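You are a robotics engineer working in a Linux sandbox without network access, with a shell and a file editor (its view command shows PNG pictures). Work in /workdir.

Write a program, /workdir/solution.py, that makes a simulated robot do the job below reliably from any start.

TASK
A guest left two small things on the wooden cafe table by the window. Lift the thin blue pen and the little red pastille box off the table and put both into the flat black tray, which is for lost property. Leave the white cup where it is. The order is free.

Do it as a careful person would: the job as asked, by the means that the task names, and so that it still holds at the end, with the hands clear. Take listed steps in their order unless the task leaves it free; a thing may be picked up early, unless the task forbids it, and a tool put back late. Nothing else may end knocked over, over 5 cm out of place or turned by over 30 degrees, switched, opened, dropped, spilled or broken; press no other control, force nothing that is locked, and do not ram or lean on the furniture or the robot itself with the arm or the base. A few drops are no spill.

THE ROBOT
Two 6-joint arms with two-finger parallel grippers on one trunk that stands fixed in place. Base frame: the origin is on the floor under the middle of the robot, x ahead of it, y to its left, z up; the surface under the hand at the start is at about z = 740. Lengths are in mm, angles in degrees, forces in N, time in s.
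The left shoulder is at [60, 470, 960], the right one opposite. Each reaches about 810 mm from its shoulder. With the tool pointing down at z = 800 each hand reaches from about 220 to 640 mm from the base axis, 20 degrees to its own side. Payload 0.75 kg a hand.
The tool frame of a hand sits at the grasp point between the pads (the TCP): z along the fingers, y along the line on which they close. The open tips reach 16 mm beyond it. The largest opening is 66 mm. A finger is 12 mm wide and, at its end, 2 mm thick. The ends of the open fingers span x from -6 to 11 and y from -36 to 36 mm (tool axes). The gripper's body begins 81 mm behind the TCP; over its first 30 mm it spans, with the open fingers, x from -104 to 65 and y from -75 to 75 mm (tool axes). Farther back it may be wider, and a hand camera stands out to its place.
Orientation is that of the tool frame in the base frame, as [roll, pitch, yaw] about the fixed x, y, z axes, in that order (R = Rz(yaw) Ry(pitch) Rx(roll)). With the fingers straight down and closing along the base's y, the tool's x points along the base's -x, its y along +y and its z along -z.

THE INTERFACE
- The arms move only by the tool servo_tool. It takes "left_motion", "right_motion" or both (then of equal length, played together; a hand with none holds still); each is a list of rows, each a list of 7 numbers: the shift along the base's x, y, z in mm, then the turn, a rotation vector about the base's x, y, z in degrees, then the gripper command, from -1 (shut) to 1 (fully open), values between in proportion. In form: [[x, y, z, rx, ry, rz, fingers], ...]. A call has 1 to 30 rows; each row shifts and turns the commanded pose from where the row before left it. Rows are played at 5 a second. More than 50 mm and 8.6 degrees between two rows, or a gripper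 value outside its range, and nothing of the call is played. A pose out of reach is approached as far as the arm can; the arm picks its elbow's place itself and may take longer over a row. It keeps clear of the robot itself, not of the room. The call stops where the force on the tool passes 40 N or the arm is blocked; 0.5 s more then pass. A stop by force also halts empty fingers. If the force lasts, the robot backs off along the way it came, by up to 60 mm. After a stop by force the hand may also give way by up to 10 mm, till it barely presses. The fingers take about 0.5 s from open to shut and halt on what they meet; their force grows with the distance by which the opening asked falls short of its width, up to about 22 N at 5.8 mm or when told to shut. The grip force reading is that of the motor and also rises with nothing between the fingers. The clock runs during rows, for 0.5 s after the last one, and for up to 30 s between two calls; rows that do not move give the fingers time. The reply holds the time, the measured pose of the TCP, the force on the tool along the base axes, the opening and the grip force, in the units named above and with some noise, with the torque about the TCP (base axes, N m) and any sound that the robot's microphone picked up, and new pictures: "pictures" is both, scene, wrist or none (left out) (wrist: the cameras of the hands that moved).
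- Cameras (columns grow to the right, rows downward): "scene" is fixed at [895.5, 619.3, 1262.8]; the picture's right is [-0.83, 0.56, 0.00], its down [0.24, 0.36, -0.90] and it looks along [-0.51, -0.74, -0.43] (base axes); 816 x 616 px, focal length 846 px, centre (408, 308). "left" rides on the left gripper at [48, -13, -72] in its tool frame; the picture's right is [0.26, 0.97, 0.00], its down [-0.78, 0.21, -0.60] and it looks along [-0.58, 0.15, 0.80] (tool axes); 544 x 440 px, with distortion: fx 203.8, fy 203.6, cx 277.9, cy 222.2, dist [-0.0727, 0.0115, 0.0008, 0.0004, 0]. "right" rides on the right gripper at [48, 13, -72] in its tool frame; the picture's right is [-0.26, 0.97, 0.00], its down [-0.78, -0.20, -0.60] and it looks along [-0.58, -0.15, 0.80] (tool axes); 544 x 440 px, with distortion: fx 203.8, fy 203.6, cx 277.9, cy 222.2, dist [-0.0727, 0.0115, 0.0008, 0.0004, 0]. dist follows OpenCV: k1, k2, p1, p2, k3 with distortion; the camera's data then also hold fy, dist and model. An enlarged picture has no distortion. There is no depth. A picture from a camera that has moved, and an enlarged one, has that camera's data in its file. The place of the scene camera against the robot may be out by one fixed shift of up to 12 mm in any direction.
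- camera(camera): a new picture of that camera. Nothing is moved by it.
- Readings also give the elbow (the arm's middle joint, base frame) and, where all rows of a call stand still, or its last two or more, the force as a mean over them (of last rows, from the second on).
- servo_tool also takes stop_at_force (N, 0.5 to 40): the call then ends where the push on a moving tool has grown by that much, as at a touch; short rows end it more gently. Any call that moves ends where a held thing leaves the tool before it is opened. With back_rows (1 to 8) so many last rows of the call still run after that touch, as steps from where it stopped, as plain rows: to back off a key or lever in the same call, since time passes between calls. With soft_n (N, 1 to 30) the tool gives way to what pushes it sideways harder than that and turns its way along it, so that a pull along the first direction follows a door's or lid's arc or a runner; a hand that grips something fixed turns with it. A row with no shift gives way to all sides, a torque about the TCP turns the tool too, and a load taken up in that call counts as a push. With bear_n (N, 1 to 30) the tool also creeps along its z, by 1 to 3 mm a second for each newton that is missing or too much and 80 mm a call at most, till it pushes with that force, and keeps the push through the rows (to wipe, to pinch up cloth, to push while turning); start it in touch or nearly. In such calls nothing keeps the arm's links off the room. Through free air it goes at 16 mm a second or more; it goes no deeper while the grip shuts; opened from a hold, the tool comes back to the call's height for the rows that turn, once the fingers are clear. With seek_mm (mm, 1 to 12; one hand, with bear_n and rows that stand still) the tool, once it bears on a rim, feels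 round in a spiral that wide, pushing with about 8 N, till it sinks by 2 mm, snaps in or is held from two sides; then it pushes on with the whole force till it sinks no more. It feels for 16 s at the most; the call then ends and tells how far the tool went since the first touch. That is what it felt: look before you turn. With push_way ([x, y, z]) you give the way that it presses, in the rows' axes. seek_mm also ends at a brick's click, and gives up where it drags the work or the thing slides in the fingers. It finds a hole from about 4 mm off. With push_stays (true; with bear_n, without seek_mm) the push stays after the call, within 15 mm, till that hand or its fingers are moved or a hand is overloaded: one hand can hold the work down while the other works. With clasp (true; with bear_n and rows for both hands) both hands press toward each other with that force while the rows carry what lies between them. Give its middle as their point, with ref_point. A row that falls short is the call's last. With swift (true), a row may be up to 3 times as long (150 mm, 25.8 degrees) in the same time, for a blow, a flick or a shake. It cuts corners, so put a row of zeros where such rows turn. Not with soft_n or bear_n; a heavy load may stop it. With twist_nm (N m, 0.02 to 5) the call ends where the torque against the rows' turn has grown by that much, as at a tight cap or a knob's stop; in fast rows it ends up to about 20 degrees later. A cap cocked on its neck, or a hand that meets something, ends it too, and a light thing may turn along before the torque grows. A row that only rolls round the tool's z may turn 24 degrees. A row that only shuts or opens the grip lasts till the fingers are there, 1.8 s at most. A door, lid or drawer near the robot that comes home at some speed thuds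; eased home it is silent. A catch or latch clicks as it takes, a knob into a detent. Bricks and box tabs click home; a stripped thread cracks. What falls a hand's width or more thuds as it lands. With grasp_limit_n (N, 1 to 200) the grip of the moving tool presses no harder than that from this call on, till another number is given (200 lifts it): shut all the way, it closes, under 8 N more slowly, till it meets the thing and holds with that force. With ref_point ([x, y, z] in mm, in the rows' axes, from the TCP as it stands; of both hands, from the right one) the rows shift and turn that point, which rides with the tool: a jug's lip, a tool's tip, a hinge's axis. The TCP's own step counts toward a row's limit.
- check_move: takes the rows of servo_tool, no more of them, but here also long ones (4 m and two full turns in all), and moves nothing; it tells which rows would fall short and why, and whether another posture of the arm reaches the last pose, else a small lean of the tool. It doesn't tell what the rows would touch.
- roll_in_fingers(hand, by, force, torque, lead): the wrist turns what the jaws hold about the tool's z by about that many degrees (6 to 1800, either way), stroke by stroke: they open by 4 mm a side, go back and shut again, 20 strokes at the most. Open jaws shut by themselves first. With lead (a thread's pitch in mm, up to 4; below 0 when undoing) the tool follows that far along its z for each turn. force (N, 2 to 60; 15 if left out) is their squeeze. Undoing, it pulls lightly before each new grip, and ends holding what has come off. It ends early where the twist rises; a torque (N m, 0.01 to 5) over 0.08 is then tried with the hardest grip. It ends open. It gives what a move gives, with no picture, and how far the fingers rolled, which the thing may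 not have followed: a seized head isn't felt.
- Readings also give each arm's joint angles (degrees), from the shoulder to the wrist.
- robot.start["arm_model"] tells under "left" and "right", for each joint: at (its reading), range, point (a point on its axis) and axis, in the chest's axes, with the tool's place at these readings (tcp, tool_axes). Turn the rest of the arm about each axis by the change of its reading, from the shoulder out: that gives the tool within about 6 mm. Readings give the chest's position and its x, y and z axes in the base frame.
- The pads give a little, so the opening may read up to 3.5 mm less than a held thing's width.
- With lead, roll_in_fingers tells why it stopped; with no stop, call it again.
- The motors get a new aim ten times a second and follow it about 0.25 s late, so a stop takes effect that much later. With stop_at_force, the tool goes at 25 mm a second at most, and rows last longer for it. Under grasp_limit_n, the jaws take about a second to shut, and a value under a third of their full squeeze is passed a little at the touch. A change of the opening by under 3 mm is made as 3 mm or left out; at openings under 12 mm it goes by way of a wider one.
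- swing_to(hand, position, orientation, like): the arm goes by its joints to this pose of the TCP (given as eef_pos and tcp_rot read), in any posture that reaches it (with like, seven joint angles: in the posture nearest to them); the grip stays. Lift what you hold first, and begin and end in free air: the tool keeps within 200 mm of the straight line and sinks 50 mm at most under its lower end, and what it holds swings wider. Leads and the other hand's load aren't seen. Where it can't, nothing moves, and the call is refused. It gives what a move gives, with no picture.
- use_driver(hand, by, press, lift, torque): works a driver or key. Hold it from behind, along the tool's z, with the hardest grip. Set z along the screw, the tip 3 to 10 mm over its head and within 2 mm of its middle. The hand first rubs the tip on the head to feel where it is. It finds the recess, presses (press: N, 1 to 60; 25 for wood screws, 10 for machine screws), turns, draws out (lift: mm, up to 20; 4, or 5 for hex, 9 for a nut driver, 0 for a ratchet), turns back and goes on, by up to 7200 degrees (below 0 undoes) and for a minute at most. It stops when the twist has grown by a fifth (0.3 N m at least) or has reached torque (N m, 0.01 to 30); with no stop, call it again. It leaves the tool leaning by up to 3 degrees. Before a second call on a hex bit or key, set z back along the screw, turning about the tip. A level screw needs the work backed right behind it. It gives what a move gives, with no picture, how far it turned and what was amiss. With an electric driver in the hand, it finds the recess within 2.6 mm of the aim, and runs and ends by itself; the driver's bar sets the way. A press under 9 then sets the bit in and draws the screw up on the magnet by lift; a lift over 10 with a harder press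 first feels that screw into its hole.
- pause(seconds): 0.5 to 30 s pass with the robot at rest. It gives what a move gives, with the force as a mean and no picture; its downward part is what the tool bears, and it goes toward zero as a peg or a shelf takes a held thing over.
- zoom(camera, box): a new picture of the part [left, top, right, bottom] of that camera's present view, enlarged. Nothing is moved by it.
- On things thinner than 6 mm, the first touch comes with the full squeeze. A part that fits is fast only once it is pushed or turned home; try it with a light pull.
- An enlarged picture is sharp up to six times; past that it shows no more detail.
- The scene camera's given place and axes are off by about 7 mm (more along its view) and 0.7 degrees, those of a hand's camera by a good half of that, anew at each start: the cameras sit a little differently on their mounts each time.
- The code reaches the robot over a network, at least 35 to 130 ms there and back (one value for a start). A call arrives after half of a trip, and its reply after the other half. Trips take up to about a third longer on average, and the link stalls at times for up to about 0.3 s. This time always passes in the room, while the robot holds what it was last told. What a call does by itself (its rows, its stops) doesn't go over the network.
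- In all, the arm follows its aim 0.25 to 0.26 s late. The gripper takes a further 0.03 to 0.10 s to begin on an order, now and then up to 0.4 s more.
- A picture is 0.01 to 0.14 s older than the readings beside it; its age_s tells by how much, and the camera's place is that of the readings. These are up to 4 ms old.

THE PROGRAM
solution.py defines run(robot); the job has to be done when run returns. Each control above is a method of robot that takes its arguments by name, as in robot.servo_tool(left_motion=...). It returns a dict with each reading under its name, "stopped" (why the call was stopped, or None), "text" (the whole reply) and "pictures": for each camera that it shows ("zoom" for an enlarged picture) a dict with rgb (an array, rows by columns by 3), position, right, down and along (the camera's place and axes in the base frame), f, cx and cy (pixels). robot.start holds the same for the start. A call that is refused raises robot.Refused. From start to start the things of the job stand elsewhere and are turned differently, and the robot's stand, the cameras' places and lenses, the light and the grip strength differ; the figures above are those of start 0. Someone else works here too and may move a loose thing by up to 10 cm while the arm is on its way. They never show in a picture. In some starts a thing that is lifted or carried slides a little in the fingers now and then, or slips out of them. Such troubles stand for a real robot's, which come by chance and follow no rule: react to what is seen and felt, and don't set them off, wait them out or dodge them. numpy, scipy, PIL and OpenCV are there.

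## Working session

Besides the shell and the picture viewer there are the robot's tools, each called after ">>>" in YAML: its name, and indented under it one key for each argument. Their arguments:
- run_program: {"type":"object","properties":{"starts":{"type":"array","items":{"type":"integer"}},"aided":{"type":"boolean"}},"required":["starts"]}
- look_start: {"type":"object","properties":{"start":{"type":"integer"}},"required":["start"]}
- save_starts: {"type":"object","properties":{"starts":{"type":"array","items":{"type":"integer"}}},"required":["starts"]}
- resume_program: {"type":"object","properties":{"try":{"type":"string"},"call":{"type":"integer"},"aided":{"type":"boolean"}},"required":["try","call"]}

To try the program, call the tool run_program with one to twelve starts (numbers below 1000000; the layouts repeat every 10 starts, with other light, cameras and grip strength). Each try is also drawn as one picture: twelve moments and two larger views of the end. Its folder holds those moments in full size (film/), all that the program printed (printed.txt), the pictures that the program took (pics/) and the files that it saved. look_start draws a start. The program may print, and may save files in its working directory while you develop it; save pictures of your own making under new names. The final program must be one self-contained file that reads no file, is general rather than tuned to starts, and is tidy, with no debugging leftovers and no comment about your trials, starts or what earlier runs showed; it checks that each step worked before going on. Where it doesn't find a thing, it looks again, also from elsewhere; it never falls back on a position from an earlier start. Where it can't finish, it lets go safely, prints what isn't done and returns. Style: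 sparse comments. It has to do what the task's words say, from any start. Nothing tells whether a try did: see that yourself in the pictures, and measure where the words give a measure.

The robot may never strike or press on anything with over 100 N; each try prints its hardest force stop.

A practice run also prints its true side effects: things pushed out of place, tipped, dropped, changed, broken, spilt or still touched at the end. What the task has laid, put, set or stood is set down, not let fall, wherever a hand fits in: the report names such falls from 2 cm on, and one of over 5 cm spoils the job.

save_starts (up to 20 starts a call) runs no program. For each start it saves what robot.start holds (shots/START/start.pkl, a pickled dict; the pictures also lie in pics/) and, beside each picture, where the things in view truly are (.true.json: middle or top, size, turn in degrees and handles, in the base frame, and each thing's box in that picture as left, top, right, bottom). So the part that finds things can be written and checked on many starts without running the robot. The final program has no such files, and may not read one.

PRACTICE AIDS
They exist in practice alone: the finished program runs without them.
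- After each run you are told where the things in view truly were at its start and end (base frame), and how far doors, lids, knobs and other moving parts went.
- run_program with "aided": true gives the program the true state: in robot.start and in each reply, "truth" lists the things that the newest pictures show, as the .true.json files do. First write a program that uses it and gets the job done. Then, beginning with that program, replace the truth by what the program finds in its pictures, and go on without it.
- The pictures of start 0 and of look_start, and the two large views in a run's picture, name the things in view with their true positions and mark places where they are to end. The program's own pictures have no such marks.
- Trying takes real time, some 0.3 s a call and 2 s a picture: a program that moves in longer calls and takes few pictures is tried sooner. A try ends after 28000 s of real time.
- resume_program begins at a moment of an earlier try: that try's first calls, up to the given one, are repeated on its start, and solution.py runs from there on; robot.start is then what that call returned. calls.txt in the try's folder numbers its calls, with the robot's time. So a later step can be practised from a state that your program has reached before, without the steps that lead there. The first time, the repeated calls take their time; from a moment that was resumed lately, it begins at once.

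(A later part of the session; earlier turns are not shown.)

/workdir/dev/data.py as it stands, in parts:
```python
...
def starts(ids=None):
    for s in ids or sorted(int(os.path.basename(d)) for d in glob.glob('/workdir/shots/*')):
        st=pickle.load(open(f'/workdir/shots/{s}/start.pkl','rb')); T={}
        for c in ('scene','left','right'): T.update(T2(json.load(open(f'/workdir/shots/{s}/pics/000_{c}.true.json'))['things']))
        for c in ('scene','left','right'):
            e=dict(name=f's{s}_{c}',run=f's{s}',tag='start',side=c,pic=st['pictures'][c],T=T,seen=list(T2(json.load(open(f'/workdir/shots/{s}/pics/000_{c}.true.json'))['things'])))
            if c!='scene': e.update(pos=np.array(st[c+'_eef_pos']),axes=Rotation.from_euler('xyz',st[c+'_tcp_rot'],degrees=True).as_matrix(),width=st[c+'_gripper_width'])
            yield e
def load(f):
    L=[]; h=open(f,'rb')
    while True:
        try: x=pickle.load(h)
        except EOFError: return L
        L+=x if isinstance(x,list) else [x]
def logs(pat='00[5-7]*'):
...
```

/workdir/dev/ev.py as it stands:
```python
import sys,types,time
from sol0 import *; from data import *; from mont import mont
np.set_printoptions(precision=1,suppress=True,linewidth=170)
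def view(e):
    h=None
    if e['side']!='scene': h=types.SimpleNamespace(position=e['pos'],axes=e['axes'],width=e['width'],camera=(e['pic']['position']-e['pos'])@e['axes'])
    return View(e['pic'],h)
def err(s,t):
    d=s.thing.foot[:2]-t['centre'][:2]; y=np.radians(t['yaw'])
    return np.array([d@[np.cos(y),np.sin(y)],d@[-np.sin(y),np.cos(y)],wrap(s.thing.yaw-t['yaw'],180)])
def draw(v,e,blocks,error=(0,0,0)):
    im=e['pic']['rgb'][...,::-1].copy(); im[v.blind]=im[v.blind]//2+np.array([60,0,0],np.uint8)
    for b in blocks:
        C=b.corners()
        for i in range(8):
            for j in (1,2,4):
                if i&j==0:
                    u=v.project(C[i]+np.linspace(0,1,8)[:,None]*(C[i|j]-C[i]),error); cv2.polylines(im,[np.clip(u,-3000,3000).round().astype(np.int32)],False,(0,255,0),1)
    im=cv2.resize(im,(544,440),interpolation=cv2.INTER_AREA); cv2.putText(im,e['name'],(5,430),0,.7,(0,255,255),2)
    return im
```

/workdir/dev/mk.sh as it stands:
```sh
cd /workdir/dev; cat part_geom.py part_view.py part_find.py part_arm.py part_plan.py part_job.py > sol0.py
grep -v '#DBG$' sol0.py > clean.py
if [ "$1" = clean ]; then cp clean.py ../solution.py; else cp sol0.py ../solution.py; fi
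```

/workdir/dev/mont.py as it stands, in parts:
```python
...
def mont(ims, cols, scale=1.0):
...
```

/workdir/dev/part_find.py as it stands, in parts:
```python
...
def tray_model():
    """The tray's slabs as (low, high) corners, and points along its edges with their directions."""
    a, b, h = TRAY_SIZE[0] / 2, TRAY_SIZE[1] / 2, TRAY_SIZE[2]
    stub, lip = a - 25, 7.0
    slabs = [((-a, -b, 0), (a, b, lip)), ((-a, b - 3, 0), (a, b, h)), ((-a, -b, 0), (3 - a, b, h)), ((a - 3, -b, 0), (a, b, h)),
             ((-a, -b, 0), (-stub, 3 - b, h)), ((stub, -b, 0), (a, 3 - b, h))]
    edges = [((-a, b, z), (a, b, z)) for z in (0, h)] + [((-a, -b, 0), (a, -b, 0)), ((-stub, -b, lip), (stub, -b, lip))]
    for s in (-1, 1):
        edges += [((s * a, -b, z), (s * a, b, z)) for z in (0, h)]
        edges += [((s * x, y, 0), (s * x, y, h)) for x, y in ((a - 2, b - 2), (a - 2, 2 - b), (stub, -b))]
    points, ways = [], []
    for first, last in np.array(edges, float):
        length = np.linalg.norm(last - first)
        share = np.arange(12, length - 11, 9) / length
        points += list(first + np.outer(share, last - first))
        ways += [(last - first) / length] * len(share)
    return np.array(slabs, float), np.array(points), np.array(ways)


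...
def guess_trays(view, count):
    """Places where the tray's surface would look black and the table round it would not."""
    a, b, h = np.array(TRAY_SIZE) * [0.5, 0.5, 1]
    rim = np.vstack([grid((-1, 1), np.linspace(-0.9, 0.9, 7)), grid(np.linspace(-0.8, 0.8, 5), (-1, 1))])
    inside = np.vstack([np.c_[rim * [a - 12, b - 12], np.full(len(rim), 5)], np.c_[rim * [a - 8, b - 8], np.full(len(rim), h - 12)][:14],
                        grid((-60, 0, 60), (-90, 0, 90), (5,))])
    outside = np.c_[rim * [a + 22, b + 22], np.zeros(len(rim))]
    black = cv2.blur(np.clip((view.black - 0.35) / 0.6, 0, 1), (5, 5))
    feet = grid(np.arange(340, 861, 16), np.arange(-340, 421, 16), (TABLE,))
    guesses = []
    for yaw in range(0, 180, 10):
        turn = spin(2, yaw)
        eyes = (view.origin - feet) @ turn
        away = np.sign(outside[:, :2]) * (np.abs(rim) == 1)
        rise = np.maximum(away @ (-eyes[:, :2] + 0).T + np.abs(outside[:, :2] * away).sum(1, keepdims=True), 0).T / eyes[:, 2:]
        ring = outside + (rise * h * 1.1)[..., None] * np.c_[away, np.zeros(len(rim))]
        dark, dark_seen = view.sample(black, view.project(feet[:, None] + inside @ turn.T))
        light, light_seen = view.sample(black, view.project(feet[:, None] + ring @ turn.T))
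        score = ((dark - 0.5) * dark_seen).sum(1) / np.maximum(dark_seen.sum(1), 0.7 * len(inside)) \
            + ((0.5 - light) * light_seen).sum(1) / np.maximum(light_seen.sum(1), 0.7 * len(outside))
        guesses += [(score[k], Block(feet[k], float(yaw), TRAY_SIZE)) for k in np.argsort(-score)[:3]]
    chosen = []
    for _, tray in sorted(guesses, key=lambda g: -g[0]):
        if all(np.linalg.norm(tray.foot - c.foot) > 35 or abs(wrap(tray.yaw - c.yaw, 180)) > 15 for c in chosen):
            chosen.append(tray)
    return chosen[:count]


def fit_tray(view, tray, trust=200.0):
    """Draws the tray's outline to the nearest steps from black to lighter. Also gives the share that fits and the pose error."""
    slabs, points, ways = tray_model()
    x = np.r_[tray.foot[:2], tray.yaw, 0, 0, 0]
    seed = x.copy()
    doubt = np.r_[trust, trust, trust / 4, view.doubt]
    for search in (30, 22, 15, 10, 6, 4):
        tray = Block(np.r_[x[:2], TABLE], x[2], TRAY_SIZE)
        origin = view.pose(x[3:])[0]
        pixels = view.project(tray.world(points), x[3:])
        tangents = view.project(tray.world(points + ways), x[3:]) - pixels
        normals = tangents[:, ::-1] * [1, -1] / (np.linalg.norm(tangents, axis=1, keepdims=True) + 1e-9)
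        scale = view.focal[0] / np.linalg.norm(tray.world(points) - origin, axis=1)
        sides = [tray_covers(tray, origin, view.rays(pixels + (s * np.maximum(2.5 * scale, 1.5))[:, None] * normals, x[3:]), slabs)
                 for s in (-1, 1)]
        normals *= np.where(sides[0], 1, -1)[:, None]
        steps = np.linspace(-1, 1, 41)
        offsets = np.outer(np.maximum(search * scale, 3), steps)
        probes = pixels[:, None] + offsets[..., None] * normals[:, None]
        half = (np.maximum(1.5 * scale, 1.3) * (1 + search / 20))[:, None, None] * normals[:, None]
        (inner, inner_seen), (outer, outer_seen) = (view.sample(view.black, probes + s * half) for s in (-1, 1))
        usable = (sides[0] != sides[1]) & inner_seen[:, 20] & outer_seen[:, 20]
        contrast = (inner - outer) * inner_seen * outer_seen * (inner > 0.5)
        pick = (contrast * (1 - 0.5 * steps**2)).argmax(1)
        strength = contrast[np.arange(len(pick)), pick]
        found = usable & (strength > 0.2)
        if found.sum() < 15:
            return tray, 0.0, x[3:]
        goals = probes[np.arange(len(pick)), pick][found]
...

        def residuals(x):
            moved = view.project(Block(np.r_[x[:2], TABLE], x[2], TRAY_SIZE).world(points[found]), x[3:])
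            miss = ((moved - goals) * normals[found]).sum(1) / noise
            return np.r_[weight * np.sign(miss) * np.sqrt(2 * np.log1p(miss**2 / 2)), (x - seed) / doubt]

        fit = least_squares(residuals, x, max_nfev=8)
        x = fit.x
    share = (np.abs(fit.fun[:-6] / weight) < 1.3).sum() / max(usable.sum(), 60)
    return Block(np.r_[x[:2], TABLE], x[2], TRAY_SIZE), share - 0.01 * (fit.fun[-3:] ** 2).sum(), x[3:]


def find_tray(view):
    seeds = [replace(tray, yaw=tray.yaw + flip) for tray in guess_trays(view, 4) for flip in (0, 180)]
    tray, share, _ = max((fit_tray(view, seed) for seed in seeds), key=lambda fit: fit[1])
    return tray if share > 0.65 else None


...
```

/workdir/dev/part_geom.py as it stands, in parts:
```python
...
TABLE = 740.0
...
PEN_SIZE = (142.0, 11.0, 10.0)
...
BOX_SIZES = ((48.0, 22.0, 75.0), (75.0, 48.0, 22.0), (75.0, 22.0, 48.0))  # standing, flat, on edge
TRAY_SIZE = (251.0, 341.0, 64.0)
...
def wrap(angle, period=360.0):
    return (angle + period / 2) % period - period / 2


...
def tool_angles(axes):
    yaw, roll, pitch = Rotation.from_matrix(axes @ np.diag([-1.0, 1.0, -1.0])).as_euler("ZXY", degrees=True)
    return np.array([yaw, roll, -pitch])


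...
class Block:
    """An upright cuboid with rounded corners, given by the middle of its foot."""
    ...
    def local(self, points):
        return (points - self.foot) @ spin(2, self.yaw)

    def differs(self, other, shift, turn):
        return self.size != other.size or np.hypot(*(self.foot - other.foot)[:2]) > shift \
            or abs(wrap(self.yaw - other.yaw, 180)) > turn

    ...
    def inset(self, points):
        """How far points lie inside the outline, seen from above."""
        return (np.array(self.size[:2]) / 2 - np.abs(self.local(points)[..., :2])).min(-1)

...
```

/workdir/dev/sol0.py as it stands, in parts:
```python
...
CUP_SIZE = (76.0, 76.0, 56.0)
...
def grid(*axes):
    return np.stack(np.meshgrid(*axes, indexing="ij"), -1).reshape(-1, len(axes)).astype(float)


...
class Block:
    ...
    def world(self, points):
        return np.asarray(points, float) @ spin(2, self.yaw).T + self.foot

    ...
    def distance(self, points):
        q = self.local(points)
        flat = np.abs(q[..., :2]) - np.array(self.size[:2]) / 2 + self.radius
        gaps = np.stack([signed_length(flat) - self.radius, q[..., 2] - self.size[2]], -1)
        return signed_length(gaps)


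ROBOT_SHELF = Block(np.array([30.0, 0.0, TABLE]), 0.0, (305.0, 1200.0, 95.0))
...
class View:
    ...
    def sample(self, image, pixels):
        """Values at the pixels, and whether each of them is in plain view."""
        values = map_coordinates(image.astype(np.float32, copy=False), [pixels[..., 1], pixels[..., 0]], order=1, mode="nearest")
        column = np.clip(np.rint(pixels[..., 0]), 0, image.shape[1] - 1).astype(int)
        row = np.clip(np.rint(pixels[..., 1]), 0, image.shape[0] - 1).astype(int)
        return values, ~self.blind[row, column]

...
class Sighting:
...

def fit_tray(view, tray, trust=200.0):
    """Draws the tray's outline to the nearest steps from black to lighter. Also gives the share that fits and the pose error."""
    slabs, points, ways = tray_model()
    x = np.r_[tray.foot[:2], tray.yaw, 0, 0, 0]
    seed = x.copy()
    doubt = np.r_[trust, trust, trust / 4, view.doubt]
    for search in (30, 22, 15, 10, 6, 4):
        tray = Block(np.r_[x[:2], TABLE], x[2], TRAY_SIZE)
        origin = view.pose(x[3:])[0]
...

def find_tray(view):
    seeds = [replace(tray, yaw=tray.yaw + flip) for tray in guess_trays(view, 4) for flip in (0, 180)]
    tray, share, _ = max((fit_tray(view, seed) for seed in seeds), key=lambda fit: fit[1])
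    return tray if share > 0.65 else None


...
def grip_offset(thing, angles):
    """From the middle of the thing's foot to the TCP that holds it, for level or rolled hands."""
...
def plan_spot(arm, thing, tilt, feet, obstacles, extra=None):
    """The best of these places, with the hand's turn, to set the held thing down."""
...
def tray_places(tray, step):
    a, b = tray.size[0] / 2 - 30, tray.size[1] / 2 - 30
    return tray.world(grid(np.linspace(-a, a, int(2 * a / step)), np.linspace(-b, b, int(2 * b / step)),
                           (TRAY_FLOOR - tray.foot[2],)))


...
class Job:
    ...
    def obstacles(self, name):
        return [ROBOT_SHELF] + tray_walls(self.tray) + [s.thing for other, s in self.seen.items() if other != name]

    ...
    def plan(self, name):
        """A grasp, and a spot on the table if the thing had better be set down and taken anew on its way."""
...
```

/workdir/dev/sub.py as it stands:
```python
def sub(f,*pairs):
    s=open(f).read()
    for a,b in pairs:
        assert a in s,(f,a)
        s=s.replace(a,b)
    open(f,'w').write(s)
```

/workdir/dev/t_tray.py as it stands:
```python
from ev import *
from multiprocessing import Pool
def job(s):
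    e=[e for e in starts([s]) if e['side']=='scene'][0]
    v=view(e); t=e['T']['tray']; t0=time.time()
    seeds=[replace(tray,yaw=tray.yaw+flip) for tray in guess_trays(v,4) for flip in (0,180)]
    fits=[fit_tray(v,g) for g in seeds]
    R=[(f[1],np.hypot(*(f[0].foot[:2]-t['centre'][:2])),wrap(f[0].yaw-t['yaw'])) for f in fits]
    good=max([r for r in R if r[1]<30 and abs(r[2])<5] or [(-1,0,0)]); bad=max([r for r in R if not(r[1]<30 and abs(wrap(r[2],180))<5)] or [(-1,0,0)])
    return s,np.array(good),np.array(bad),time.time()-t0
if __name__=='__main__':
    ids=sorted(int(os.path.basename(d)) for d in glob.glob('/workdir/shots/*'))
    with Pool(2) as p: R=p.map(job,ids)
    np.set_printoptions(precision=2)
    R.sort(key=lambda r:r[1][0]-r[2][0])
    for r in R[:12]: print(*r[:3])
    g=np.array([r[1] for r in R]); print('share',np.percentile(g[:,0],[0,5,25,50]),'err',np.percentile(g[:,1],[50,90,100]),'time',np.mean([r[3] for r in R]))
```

View /workdir/dev/m1.png

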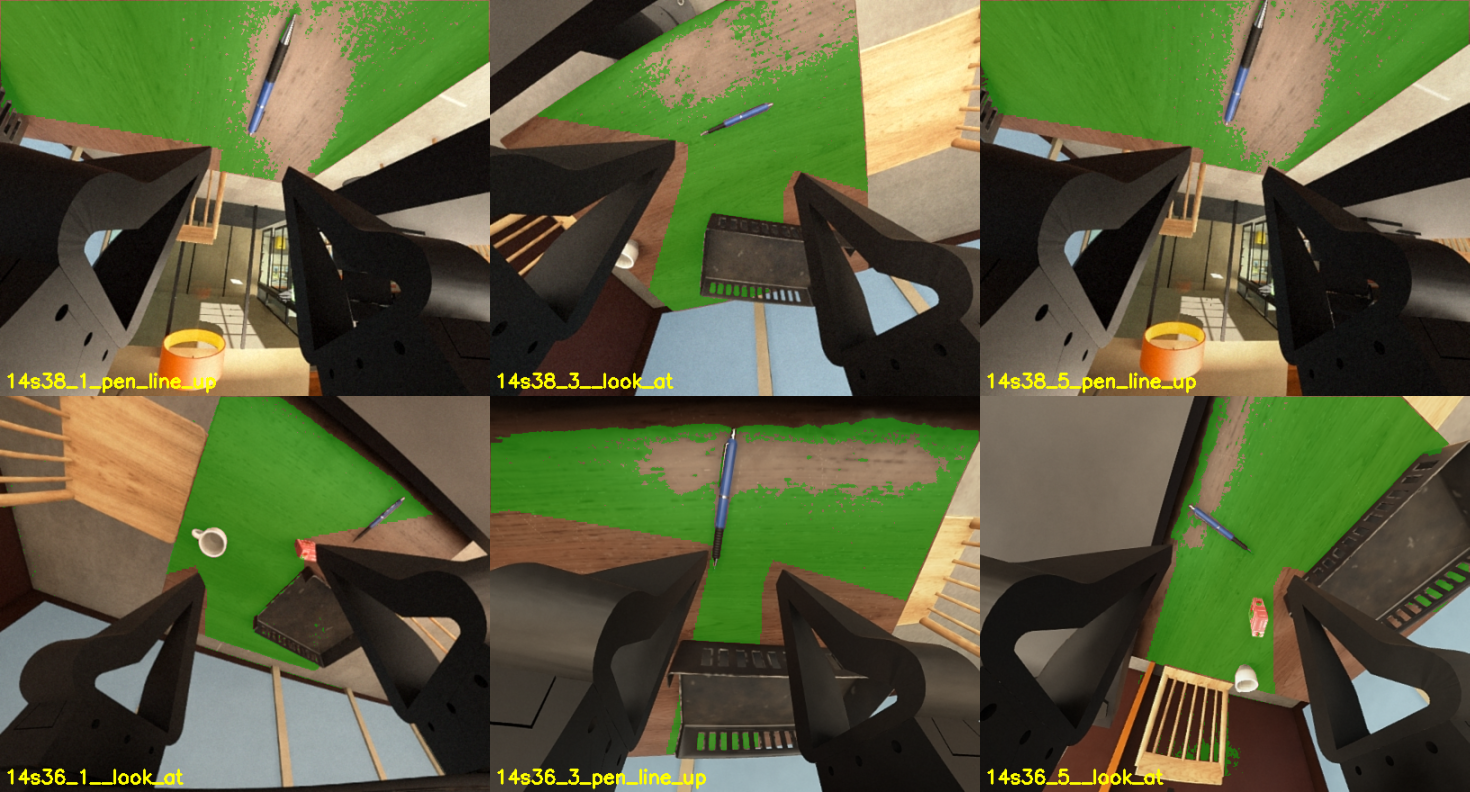

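```bash
cd /workdir/dev && python3 - <<'E'
from ev import *
ims=[]
for s in (134,103,35,138,146,129):
    e=[e for e in starts([s]) if e['side']=='scene'][0]; v=view(e); t=e['T']['tray']; tt=Block(np.r_[t['centre'][:2],TABLE],t['yaw'],TRAY_SIZE)
    f=fit_tray(v,tt); print(s,e['pic']['position'],f[0].foot-tt.foot,round(f[1],2),f[2])
    ims.append(draw(v,e,[f[0]],f[2]))
    ims.append(cv2.resize(cv2.applyColorMap(np.clip((v.black+0.2)/1.8*255,0,255).astype(np.uint8),cv2.COLORMAP_JET),(544,440)))
cv2.imwrite('m1.png',mont(ims,4,.8))
E
```

```text
134 [1018.9 -474.7 1240.5] [16.1  7.6  0. ] 0.8 [  0.6  -0.8 -19.4]
103 [ 983.5  624.1 1236.7] [-11.8 -31.8   0. ] 0.67 [-0.5  0.5 17.7]
35 [1191.9 -315.7 1187.9] [-5.   8.7  0. ] 0.77 [0.2 0.  4.8]
138 [1064.3 -542.3 1209.2] [ 20.4 -15.8   0. ] 0.82 [ 0.6 -0.4  4.6]
146 [ 782.9  798.2 1206.4] [11.5 14.   0. ] 0.94 [-0.3 -0.  -7.9]
129 [ 997.4 -909.9 1422.9] [31.6  3.2  0. ] 0.94 [ 0.7 -0.4 -0.5]
```

View /workdir/dev/m1.png

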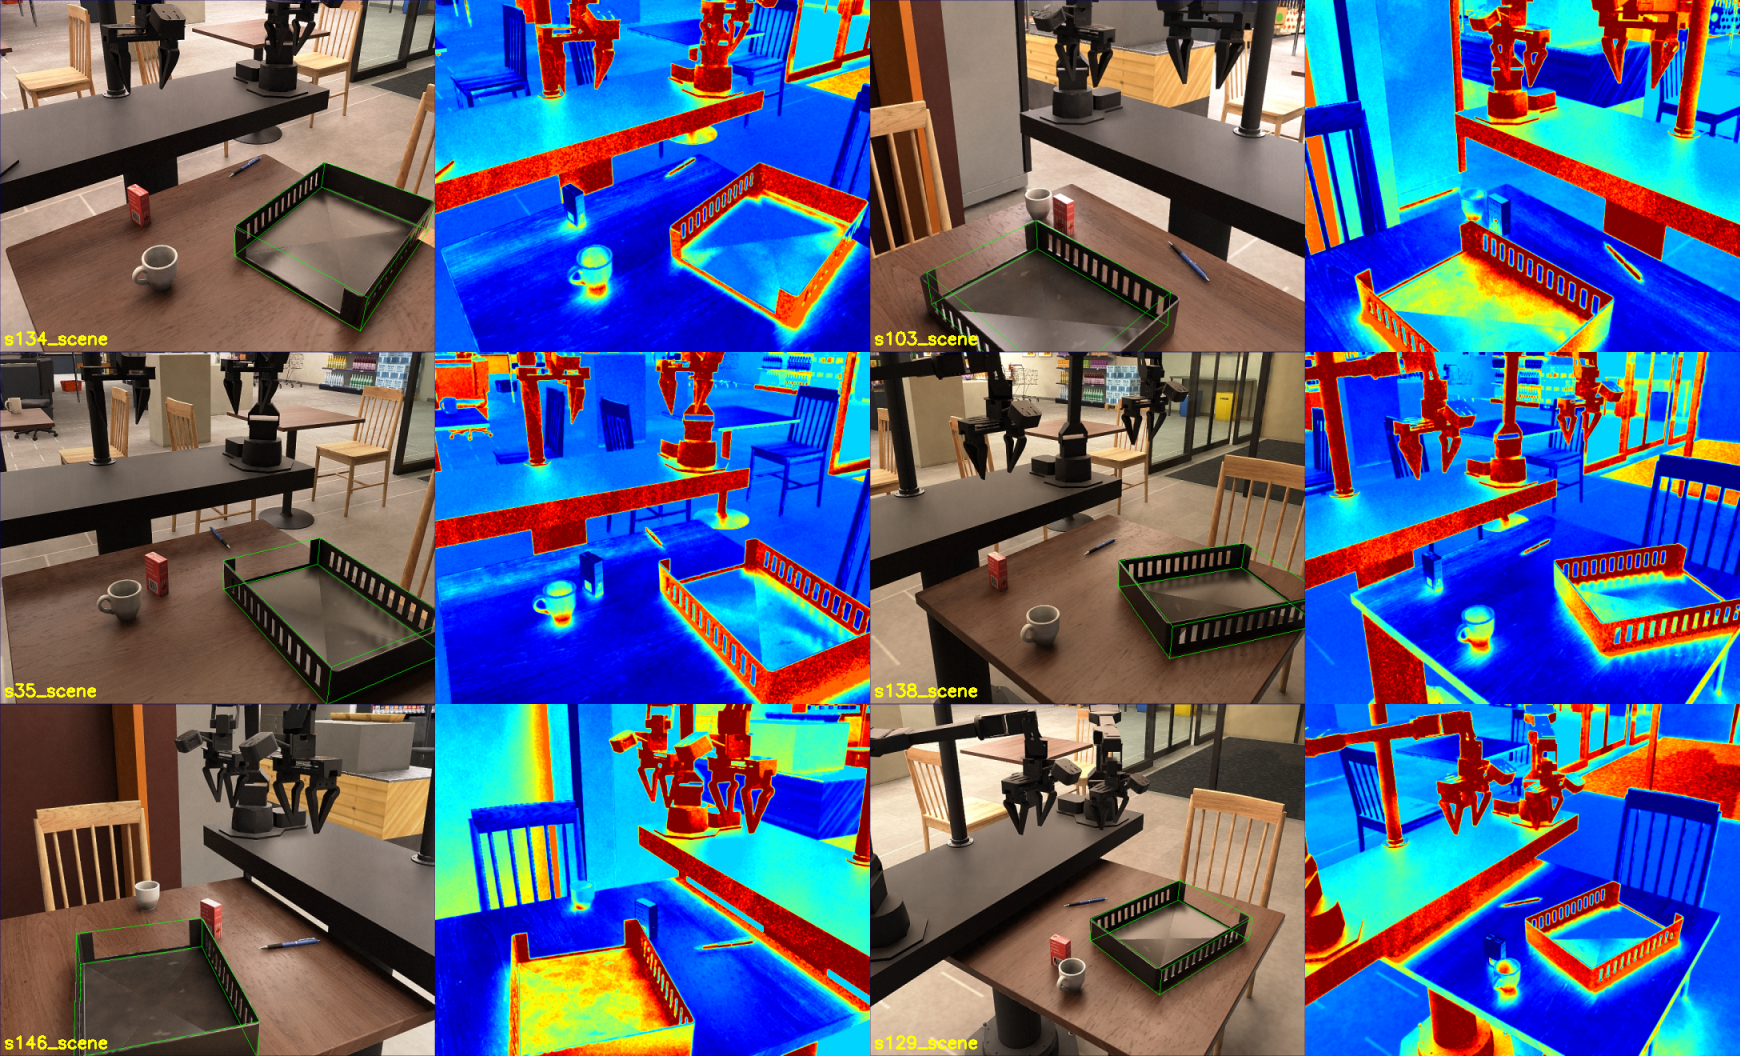

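```bash
cd /workdir/dev && cp part_find.py part_find.bak && python3 - <<'E'
from sub import sub
sub('part_find.py',
('''    black = cv2.blur(np.clip((view.black - 0.35) / 0.6, 0, 1), (5, 5))
''','''    black = cv2.blur(0.5 * (np.clip((view.black - 0.12) / 0.25, 0, 1) + np.clip((view.black - 0.45) / 0.5, 0, 1)), (5, 5))
'''),
('''    share = (np.abs(fit.fun[:-6] / weight) < 1.3).sum() / max(usable.sum(), 60)
    return Block(np.r_[x[:2], TABLE], x[2], TRAY_SIZE), share - 0.01 * (fit.fun[-3:] ** 2).sum(), x[3:]
''','''    beyond, seen = view.sample(view.black, pixels + 12 * scale[:, None] * normals)
    stray = usable & seen & (beyond > 1.0)
    share = ((np.abs(fit.fun[:-6] / weight) < 1.3).sum() - 2 * stray.sum()) / max(usable.sum(), 60)
    return Block(np.r_[x[:2], TABLE], x[2], TRAY_SIZE), share - 0.01 * (fit.fun[-3:] ** 2).sum(), x[3:]
'''),
('guess_trays(view, 4)','guess_trays(view, 8)'))
sub('t_tray.py',('guess_trays(v,4)','guess_trays(v,8)'),('r[1]<30','r[1]<38'))
E
sh mk.sh; OMP_NUM_THREADS=1 python3 t_tray.py
```

```text
35 [ 0.45  8.59 -0.23] [  0.69  81.84 179.6 ]
105 [ 0.38 17.71 -0.82] [  0.56  67.73 179.48]
103 [ 0.31 33.68 -0.27] [ 0.4  71.86 89.46]
115 [ 0.32 10.29  0.81] [  0.26  95.31 -88.38]
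110 [ 0.73 11.87  0.47] [   0.61  121.57 -179.65]
145 [ 0.5  27.48  0.04] [  0.32  80.44 -89.29]
135 [ 0.7  12.18  0.83] [   0.5    97.22 -178.62]
140 [ 0.75 14.56 -1.01] [  0.51 132.76 179.39]
146 [ 0.93 18.14 -0.09] [  0.68 127.24 179.93]
124 [ 0.92 14.43 -0.91] [  0.65 122.92 179.68]
112 [ 0.95 22.84  0.06] [   0.67   87.61 -179.71]
134 [ 0.8  17.84  0.14] [ 0.52 84.07 89.33]
share [0.31 0.5  0.81 0.91] err [12.75 23.8  33.68] time 0.7905408054590225
```

```bash
cd /workdir/dev && python3 - <<'E'
from sub import sub
sub('part_find.py',('stray = usable & seen & (beyond > 1.0)','stray = usable & seen & (beyond > 1.0) & (points[:, 2] > 25)  # lower down there is shadow'))
E
sh mk.sh; OMP_NUM_THREADS=1 python3 t_tray.py; cat > t_pts.py <<'E'
from ev import *
import sol0
ims=[]
src=open('part_find.py').read()
src=src[src.index('def fit_tray'):src.index('def find_tray')].replace("    return Block(np.r_[x[:2], TABLE], x[2], TRAY_SIZE), share","    global LAST; LAST=dict(locals())\n    return Block(np.r_[x[:2], TABLE], x[2], TRAY_SIZE), share")
exec(src)
def pts(e,v,seed,trust=200.):
    f=fit_tray(v,seed,trust); im=e['pic']['rgb'][...,::-1].copy(); im=np.clip(im*1.5,0,255).astype(np.uint8)
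    L=LAST; ok=np.zeros(len(L['usable']),bool); ok[L['found']]=np.abs(L['fit'].fun[:-6]/L['weight'])<1.3
    for p,u,o,s,fo in zip(L['pixels'],L['usable'],ok,L['stray'],L['found']):
        if u: cv2.circle(im,tuple(int(a) for a in p),3,(255,0,255) if s else (0,255,0) if o else (0,255,255) if fo else (0,0,255),-1)
    cv2.putText(im,f"{e['name']} {f[1]:.2f}",(5,30),0,.8,(0,255,255),2); return im,f
if __name__=='__main__':
  for s,dx,fl in ((35,0,0),(35,82,180),(103,0,0),(115,0,0)):
    e=[e for e in starts([s]) if e['side']=='scene'][0]; v=view(e); t=e['T']['tray']
    ims.append(pts(e,v,Block(np.r_[t['centre'][0]+dx,t['centre'][1],TABLE],t['yaw']+fl,TRAY_SIZE))[0])
  cv2.imwrite('m1.png',mont(ims,2,1))
E
python3 t_pts.py
```

```text
35 [ 0.77  8.59 -0.23] [  0.69  81.84 179.6 ]
110 [ 0.73 11.87  0.47] [   0.61  121.57 -179.65]
103 [ 0.65 33.68 -0.27] [  0.47  53.91 179.21]
132 [0.75 9.47 0.38] [  0.57  50.   -90.59]
34 [ 0.81 13.34 -0.62] [ 0.61 77.62 90.13]
134 [ 0.8  17.84  0.14] [ 0.58 84.07 89.33]
105 [ 0.78 17.71 -0.82] [  0.56  67.73 179.48]
109 [ 0.67 21.54 -0.  ] [  0.43  73.6  179.68]
146 [ 0.93 18.14 -0.09] [  0.68 127.24 179.93]
136 [ 0.84 18.58  1.87] [  0.59  53.37 -88.64]
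140 [ 0.77 14.56 -1.01] [  0.51 132.76 179.39]
124 [ 0.92 14.43 -0.91] [  0.65 122.92 179.68]
share [0.58 0.69 0.82 0.91] err [12.82 23.8  33.68] time 0.8450480371713638
```

View /workdir/dev/m1.png

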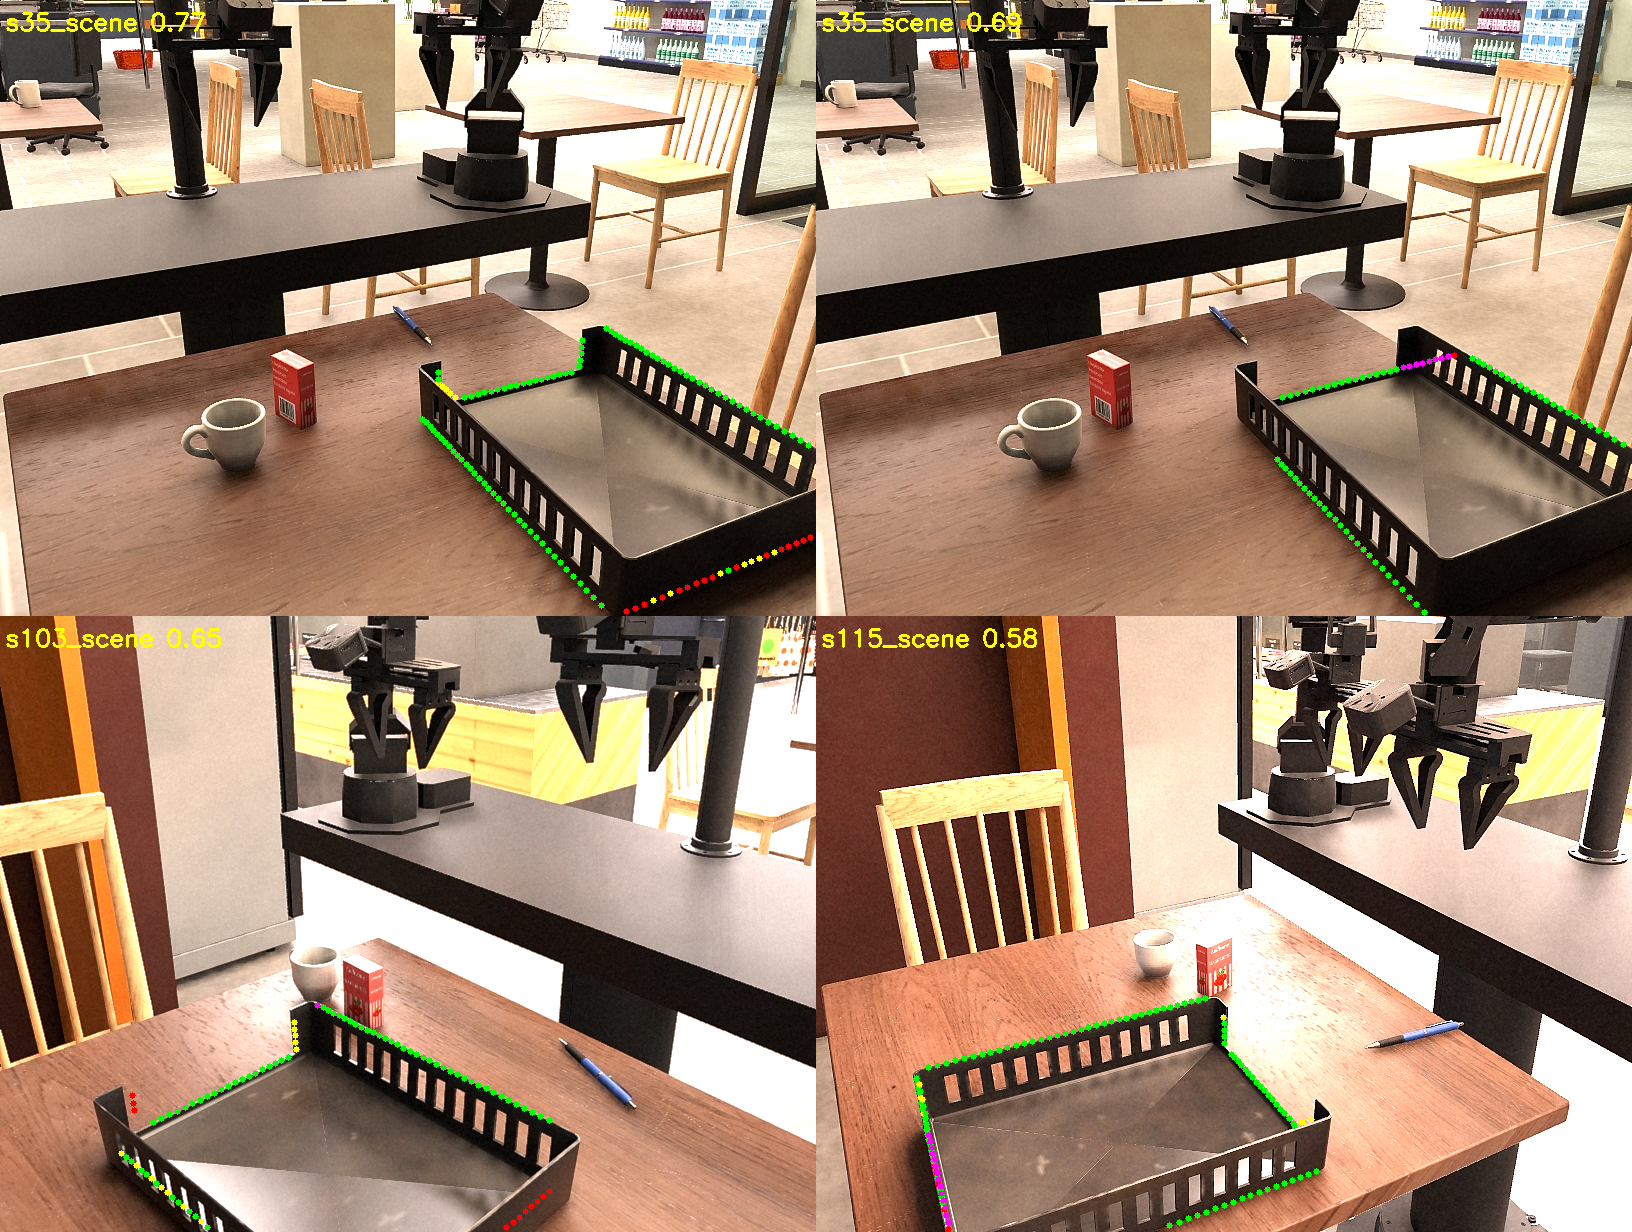

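```bash
cd /workdir/dev && python3 - <<'E'
from sub import sub
sub('part_find.py',
('for x, y in ((a - 2, b - 2), (a - 2, 2 - b), (stub, -b))]','for x, y in ((a - 1, b - 1), (a - 1, 1 - b), (stub, -b))]'),
('np.maximum(2.5 * scale, 1.5)','np.maximum(3 * scale, 1.5)'),
('''    for search in (30, 22, 15, 10, 6, 4):
''','''    slot = 2 * int(min(6.5 * view.focal[0] / np.linalg.norm(tray.foot - view.origin), 12)) + 1
    black = cv2.morphologyEx(view.black, cv2.MORPH_CLOSE, cv2.getStructuringElement(cv2.MORPH_ELLIPSE, (slot, slot)))
    for search in (30, 22, 15, 10, 6, 4):
'''),
('(view.sample(view.black, probes + s * half) for s in (-1, 1))','(view.sample(black, probes + s * half) for s in (-1, 1))'),
('/ max(usable.sum(), 60)','/ (0.6 * usable.sum() + 55)'))
E
sh mk.sh; OMP_NUM_THREADS=1 python3 t_tray.py; python3 t_pts.py
```

```text
109 [ 0.57 15.56 -0.11] [  0.48  72.52 179.64]
37 [ 0.52 10.12  1.11] [ 0.38 57.11 89.51]
110 [ 0.73 11.71  0.59] [   0.59  121.72 -179.68]
0 [ 0.64 12.84 -1.38] [  0.49  78.59 -90.81]
139 [ 0.67 17.29 -0.72] [ 0.49 89.18 89.85]
38 [ 0.69 10.1  -0.49] [  0.49  38.01 178.63]
115 [ 0.42 10.59  0.76] [  0.22  92.36 -88.44]
130 [ 0.65  8.28 -0.47] [  0.42  40.94 -90.7 ]
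132 [0.79 9.23 0.43] [  0.54  52.37 -90.47]
128 [ 0.69  6.01 -1.38] [  0.43  58.47 -92.76]
3 [ 0.79 16.03  0.37] [  0.52  70.95 -90.98]
135 [ 0.76 11.94  0.98] [ 0.48 68.33  0.91]
share [0.42 0.64 0.74 0.84] err [12.89 22.96 31.06] time 0.93455670773983
```

```bash
cd /workdir/dev && cat > t_over.py <<'E'
from ev import *
from multiprocessing import Pool
def job(run):
    out=[]
    for e in logs(run):
        if not (e['tag']=='over' or e['tag'].endswith('_carry')) or not e.get('tray'): continue
        name='pen' if e['width']<14 else 'box'
        if name not in e['seen'] or 'tray' not in e['T']: continue
        t=e['T']['tray']; tt=Block(np.r_[t['centre'][:2],TABLE],t['yaw'],TRAY_SIZE); c=np.array(e['T'][name]['centre'])
        tr=Block(e['tray'][0],e['tray'][1],TRAY_SIZE)
        if tt.inset(c)<0 or tr.differs(tt,45,10): continue
        ang=tool_angles(e['axes']); size=PEN_SIZE if name=='pen' else BOX_SIZES[0]
        p=e['pos']-grip_offset(Block(np.zeros(3),0,size),ang)[0]
        v=view(e); row=[(tr.local(p)-tt.local(c))[:2]]
        f=fit_tray(v,tr,TRUST); row.append((f[0].local(p)-tt.local(c))[:2])
        out.append((e['name'],name,round(ang[2]),*row,round(f[1],2),f[2],round(wrap(f[0].yaw-tt.yaw),1)))
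    return out
TRUST=float(sys.argv[1]) if len(sys.argv)>1 else 20.
if __name__=='__main__':
    runs=[r.split('/')[-1] for r in sorted(glob.glob('/workdir/runs/01[0134]*'))]
    with Pool(2) as p: R=sum(p.map(job,runs),[])
    for r in R: print(*r)
    for k in (3,4): print(np.percentile([np.hypot(*r[k]) for r in R],[50,75,90,100]))
E
OMP_NUM_THREADS=1 python3 t_over.py 20
```

```text
10s0_7_over pen 25 [-12.4  13.1] [-10.1  10.2] 0.35 [-1.3  0.6  1.3] -1.5
10s0_10_over pen 25 [-11.4  -3.8] [-9.5  9.5] 0.36 [-1.9  0.2  0.1] -1.4
10s0_28_over box 26 [-12.1   3.9] [-0.2  7.4] 0.51 [-1.6 -1.2 -0.8] -0.4
10s0_31_over box 25 [-11.5 -13.9] [-0.1 14.1] 0.56 [ 0.1 -0.9 -2.2] -0.0
10s3_8_over pen 0 [-9.4  4.6] [-12.4   9.8] 0.01 [ 1.3 -2.4  5. ] -0.5
10s3_19_over box 35 [-2.3 -8.8] [ 8.6 -4.8] 0.5 [ 2.5 -1.9 -8. ] 2.4
10s5_7_over pen 20 [ 1.7 -5.9] [ 5.1 -5.8] 0.3 [ 0.1 -0.2  3.8] 0.7
11s1_8_over pen 39 [-13.1  -8.5] [ 0.2 -1.9] 0.41 [-2.7  0.2  1.8] -1.9
11s1_10_over pen 41 [-16.1  -8. ] [-2.4 -0.8] 0.64 [-2.7 -0.   2.9] -1.5
11s1_44_over box 40 [-13.3  -6.6] [-21.7 -15. ] 0.15 [ 0.8  0.5 15.1] 1.1
11s4_9_over pen 10 [-22.8 -14. ] [-22.8 -14. ] 0.0 [0. 0. 0.] -0.5
11s4_26_over box 20 [-22.   -5.2] [ -2.4 -10.2] 0.41 [-5.1 -1.1 -1.1] -6.0
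11s5_5_over pen 21 [-0.3 -4.5] [ 3.2 -4.2] 0.34 [-0.3 -0.4  3.6] 0.8
11s5_21_over box 20 [-3.4 -4. ] [-1.2 -4.3] 0.51 [-2.   0.5  1.3] 2.4
11s7_9_over pen 20 [-3.7 -8.2] [12.3 -7.9] 0.33 [-0.5  0.9  3.8] 2.5
11s7_17_over box 29 [  2.8 -12.1] [15.8 -1.6] 0.51 [ 0.4  2.3 -0.4] 1.9
11s8_5_over pen 40 [18.6  1.2] [11.2 -5.6] 0.39 [ 1.7  0.1 -2.5] 3.0
11s8_13_over box 30 [16.9 -2.7] [ 4.2 -0.6] 0.51 [ 2.6  0.9 -3.7] 3.7
13s21_5_over pen 32 [  6.5 -15. ] [ 2.2 -9.3] 0.44 [-1.8  0.8  0.6] -1.6
13s21_13_over box 30 [-0.4 -8.3] [-1.9 -6.8] 0.6 [-1.2  1.1  2.3] -1.3
13s22_7_over pen -1 [-3.3 15.2] [ 2.7 -6.1] 0.31 [ 1.9 -1.5 -6.5] 3.7
13s22_15_over box 35 [-6.5 17.5] [2.1 8.9] 0.4 [-0.3 -1.5  1. ] 3.5
13s26_7_over pen 20 [ -3.2 -13.7] [  4.4 -11.4] 0.38 [ 2.2 -0.9 -6.6] 2.4
13s26_31_over box 20 [-20.3  -8.1] [-4.4 -1.2] 0.39 [ 3.1  0.5 -2.9] 1.5
13s29_5_over pen 30 [ 18.8 -11.8] [ 2.5 -6.8] 0.29 [-0.9 -0.5  3.3] 2.0
13s29_13_over box 20 [26.6 -3. ] [-3.1  2.8] 0.47 [-2.5  0.3 -4. ] -4.3
14s26_7__carry pen 20 [ -2.7 -13.7] [  4.5 -10.5] 0.4 [ 2.2 -0.9 -6.3] 2.4
14s26_15__carry box 21 [-8.6 -8.9] [ 5.7 -0.7] 0.38 [ 2.7  0.5 -2.9] 1.5
14s30_5__carry pen 21 [-0.7  0.9] [1.2 8.9] 0.37 [ 1.5 -1.3 -0.5] 0.5
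14s31_5__carry pen 20 [ -2.2 -23.2] [-9.   5.3] 0.29 [-2.6  1.4  1.2] -3.0
14s31_16__carry box 20 [  1.4 -23.9] [-4.2 -4.8] 0.37 [ 0.2 -0.4  0.8] -0.6
14s32_10__carry pen -1 [22.4  5.9] [22.7  3.6] 0.18 [-0.2  0.3 -0.1] 1.7
14s32_19__carry box 20 [26.9  3.8] [14.7 -1.9] 0.51 [-0.1  0.   0.2] 4.3
14s33_8__carry pen 20 [-4.8  7.2] [1.  1.3] 0.28 [ 2.8 -3.7  2.2] 0.9
14s33_16__carry box 35 [-5.3  7.9] [5.  6.6] 0.54 [ 2.5 -2.3 -2.9] 1.1
14s34_10__carry pen 10 [-3.6 -5.5] [-9.9  6.4] 0.43 [-4.1  0.6  4.7] -7.9
14s34_27__carry box 30 [  3.  -15.7] [-6.4 -0.6] 0.53 [-6.5  1.1  6.7] -7.4
14s36_40__carry box 20 [  4.1 -10. ] [ 6.2 -3.9] 0.49 [ 2.9  0.5 -4.7] 0.3
14s36_66__carry pen 19 [ 12.1 -13.4] [ 14.3 -11.6] 0.28 [ 3.6  0.4 -2.7] 1.1
14s37_5__carry pen 30 [  8.4 -20.5] [ 3.4 -7.2] 0.32 [ 2.1 -4.4  4.4] 4.9
14s37_14__carry box 29 [ 15.9 -10.2] [ 15.6 -10.2] 0.45 [ 0.1  1.7 -2.7] 2.0
14s38_37__carry box 25 [ 7.1 -5.2] [-4. -6.] 0.45 [ 0.5  1.1 -0.8] 4.1
14s39_5__carry pen 20 [22.4 -0.2] [ 6.  -1.1] 0.45 [-0.8 -1.5  2.2] 2.2
14s39_13__carry box 19 [11.6  4. ] [-12.4   7.2] 0.25 [-1.9  1.3 -6.8] -4.7
14s46_11__carry pen 20 [-6.3 14.8] [ 7.4 -5.3] 0.31 [ 1.5 -0.4 -5.7] 3.1
14s46_19__carry box 31 [-15.9  22. ] [-4.3  6.4] 0.51 [1.5 0.2 1.2] 2.1
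[15.8 21.1 23.7 27.2]
[ 9.1 13.9 17.1 26.8]
```

```bash
cd /workdir/dev && cat > t_plan.py <<'E'
from ev import *
import sol0
from multiprocessing import Pool
def make(s):
    st=pickle.load(open(f'/workdir/shots/{s}/start.pkl','rb'))
    job=Job(types.SimpleNamespace(start=st,Refused=KeyError)); T=next(starts([s]))['T']
    B=lambda n,size,r=0.:Block(np.r_[T[n]['centre'][:2],TABLE],T[n]['yaw'],size,r)
    job.tray=B('tray',TRAY_SIZE)
    job.seen={'pen':Sighting(B('pen',PEN_SIZE),5),'box':Sighting(B('box',BOX_SIZES[0]),5),'cup':Sighting(B('cup',CUP_SIZE,38.),5)}
    job.footing=[x.thing.foot for x in job.seen.values()]+list(job.tray.world(grid((-70,70),(-110,110),(0,))))
    return job
def chain(job,name):
    out=[]
    for k in range(3):
        try: g,relay=job.plan(name)
        except Trouble: return out+['FAIL']
        out.append(f"{g.arm.side[0]}{g.tilt:.0f}:{g.cost:.1f}")
        if relay: job.seen[name]=Sighting(relay.thing,5); continue
        sp=plan_spot(g.arm,job.seen[name].thing,g.tilt,tray_places(job.tray,10),job.obstacles(name))
        if not sp: return out+['NOSPOT']
        job.seen[name]=Sighting(sp.thing,5); return out
    return out+['LOOP']
def free(job,name,b):
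    pts=b.world(grid(np.linspace(-.5,.5,7)*b.size[0],(-b.size[1]/2,b.size[1]/2),(5,)))
    return all(o.distance(pts).min()>5 for o in [job.tray,ROBOT_SHELF]+[s.thing for n,s in job.seen.items() if n!=name])
def case(a):
    s,kind,seed=a; rng=np.random.default_rng(seed*100+s); job=make(s); u=rng.normal(size=2); u/=np.hypot(*u)
    if kind=='tray':
        v=job.tray.foot[:2]-[60,470]; job.tray.foot[:2]+=v/np.hypot(*v)*(0,15,30,45,70)[seed]
        return a,chain(job,'pen'),chain(job,'box')
    name='pen' if kind=='pen' else 'box'
    if name=='box': chain(job,'pen')
    old=job.seen[name].thing
    for _ in range(200):
        b=Block(old.foot+np.r_[rng.uniform(-70,70,2),0],rng.uniform(0,360) if kind!='pen' or seed%2 else old.yaw,{'pen':PEN_SIZE,'box':BOX_SIZES[0],'flat':BOX_SIZES[1],'edge':BOX_SIZES[2]}[kind])
        if free(job,name,b): break
    job.seen[name]=Sighting(b,5)
    return a,b.foot[:2].round(),round(b.yaw),chain(job,name)
if __name__=='__main__':
    kinds=sys.argv[1:]
    with Pool(2) as p:
        for kind in kinds:
            R=p.map(case,[(s,kind,k) for s in range(10) for k in range(5)])
            if kind=='tray':
                for s in range(10): print(s,' | '.join(' '.join(r[1])+' / '+' '.join(r[2]) for r in R if r[0][0]==s))
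            else:
                bad=[r for r in R if ':' not in r[-1][-1] or float(r[-1][0].split(':')[1])>11]; print(kind,len(bad),'of',len(R))
                for r in bad: print('  ',*r)
E
time OMP_NUM_THREADS=1 python3 t_plan.py tray flat pen box edge
```

```text
0 l20:3.2 / r30:4.1 | l35:4.5 / r30:4.4 | l40:6.1 / r35:6.1 | l40:9.2 / r35:6.3 | FAIL / r35:6.9
1 l35:5.2 / l30:2.1 | l40:6.7 / l30:3.8 | l40:9.8 / l35:4.3 | FAIL / l35:3.6 | FAIL / l40:6.5
2 l0:0.1 / l25:0.6 | l0:0.1 / l10:0.2 | l0:0.1 / l20:0.3 | l10:0.2 / l10:0.2 | l10:0.6 / l25:0.8
3 l10:0.6 / l30:1.1 | l20:1.0 / l40:1.5 | l20:1.6 / l40:2.1 | l25:2.7 / l30:3.2 | l25:5.4 / l40:2.2
4 l0:1.4 / r0:1.8 l10:1.5 | l0:2.3 / r0:1.2 l20:1.6 | l-10:4.5 / r0:2.5 l20:2.4 | l0:3.3 l30:3.4 / r0:3.3 l30:2.9 | l0:6.4 l35:6.2 / r0:6.8 l40:5.9
5 l25:2.7 / r10:3.5 l25:1.0 | l25:3.6 / r10:3.3 l20:1.4 | l35:5.3 / r10:4.1 l30:2.5 | l40:7.8 / r10:4.9 l35:3.4 | FAIL / r10:5.1 l35:3.3
6 l-10:1.0 / r25:1.3 l25:0.5 | l20:1.4 / l20:4.4 | l20:1.6 / l25:1.8 | l20:2.2 / l20:1.2 | l30:4.0 / l25:1.0
7 r20:2.4 / r20:1.4 | r20:2.4 / r20:1.4 | r20:2.5 / r20:1.4 | r20:2.6 / r20:1.4 | r20:3.0 / r20:0.7
8 l30:5.7 / l25:1.4 | l40:8.1 / l30:2.3 | FAIL / l35:3.9 | FAIL / l35:4.9 | FAIL / FAIL
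9 l20:1.4 / r20:0.6 | l20:2.3 / r20:0.7 | l30:3.5 / r20:0.7 | l25:5.0 / r20:0.8 | l0:2.8 r30:3.1 / r35:4.3
flat 13 of 50
   (0, 'flat', 0) [ 438. -243.] 293 ['r35:7.1', 'NOSPOT']
   (0, 'flat', 1) [ 472. -157.] 209 ['FAIL']
   (0, 'flat', 2) [ 436. -220.] 206 ['FAIL']
   (0, 'flat', 3) [ 548. -178.] 250 ['FAIL']
   (0, 'flat', 4) [ 569. -192.] 120 ['FAIL']
   (1, 'flat', 0) [263.  29.] 112 ['l20:19.2', 'NOSPOT']
   (1, 'flat', 1) [353. -21.] 106 ['l25:9.5', 'NOSPOT']
   (1, 'flat', 3) [292.  26.] 318 ['l20:10.3', 'NOSPOT']
   (1, 'flat', 4) [251.  16.] 328 ['l20:10.7', 'NOSPOT']
   (5, 'flat', 0) [471. -94.] 19 ['r35:14.3', 'l30:6.1']
   (6, 'flat', 4) [466. -56.] 355 ['FAIL']
   (8, 'flat', 2) [279. -42.] 334 ['l20:14.1']
   (8, 'flat', 4) [ 280. -116.] 168 ['FAIL']
pen 0 of 50
box 3 of 50
   (0, 'box', 1) [ 516. -134.] 328 ['r35:16.3']
   (0, 'box', 4) [ 569. -192.] 120 ['FAIL']
   (7, 'box', 0) [ 357. -270.] 108 ['r20:13.3']
edge 3 of 50
   (0, 'edge', 4) [ 569. -192.] 120 ['FAIL']
   (6, 'edge', 4) [466. -56.] 355 ['l40:15.8']
   (7, 'edge', 0) [ 357. -270.] 108 ['r40:15.5']
real	3m47.553s
user	7m13.549s
sys	0m10.798s
```

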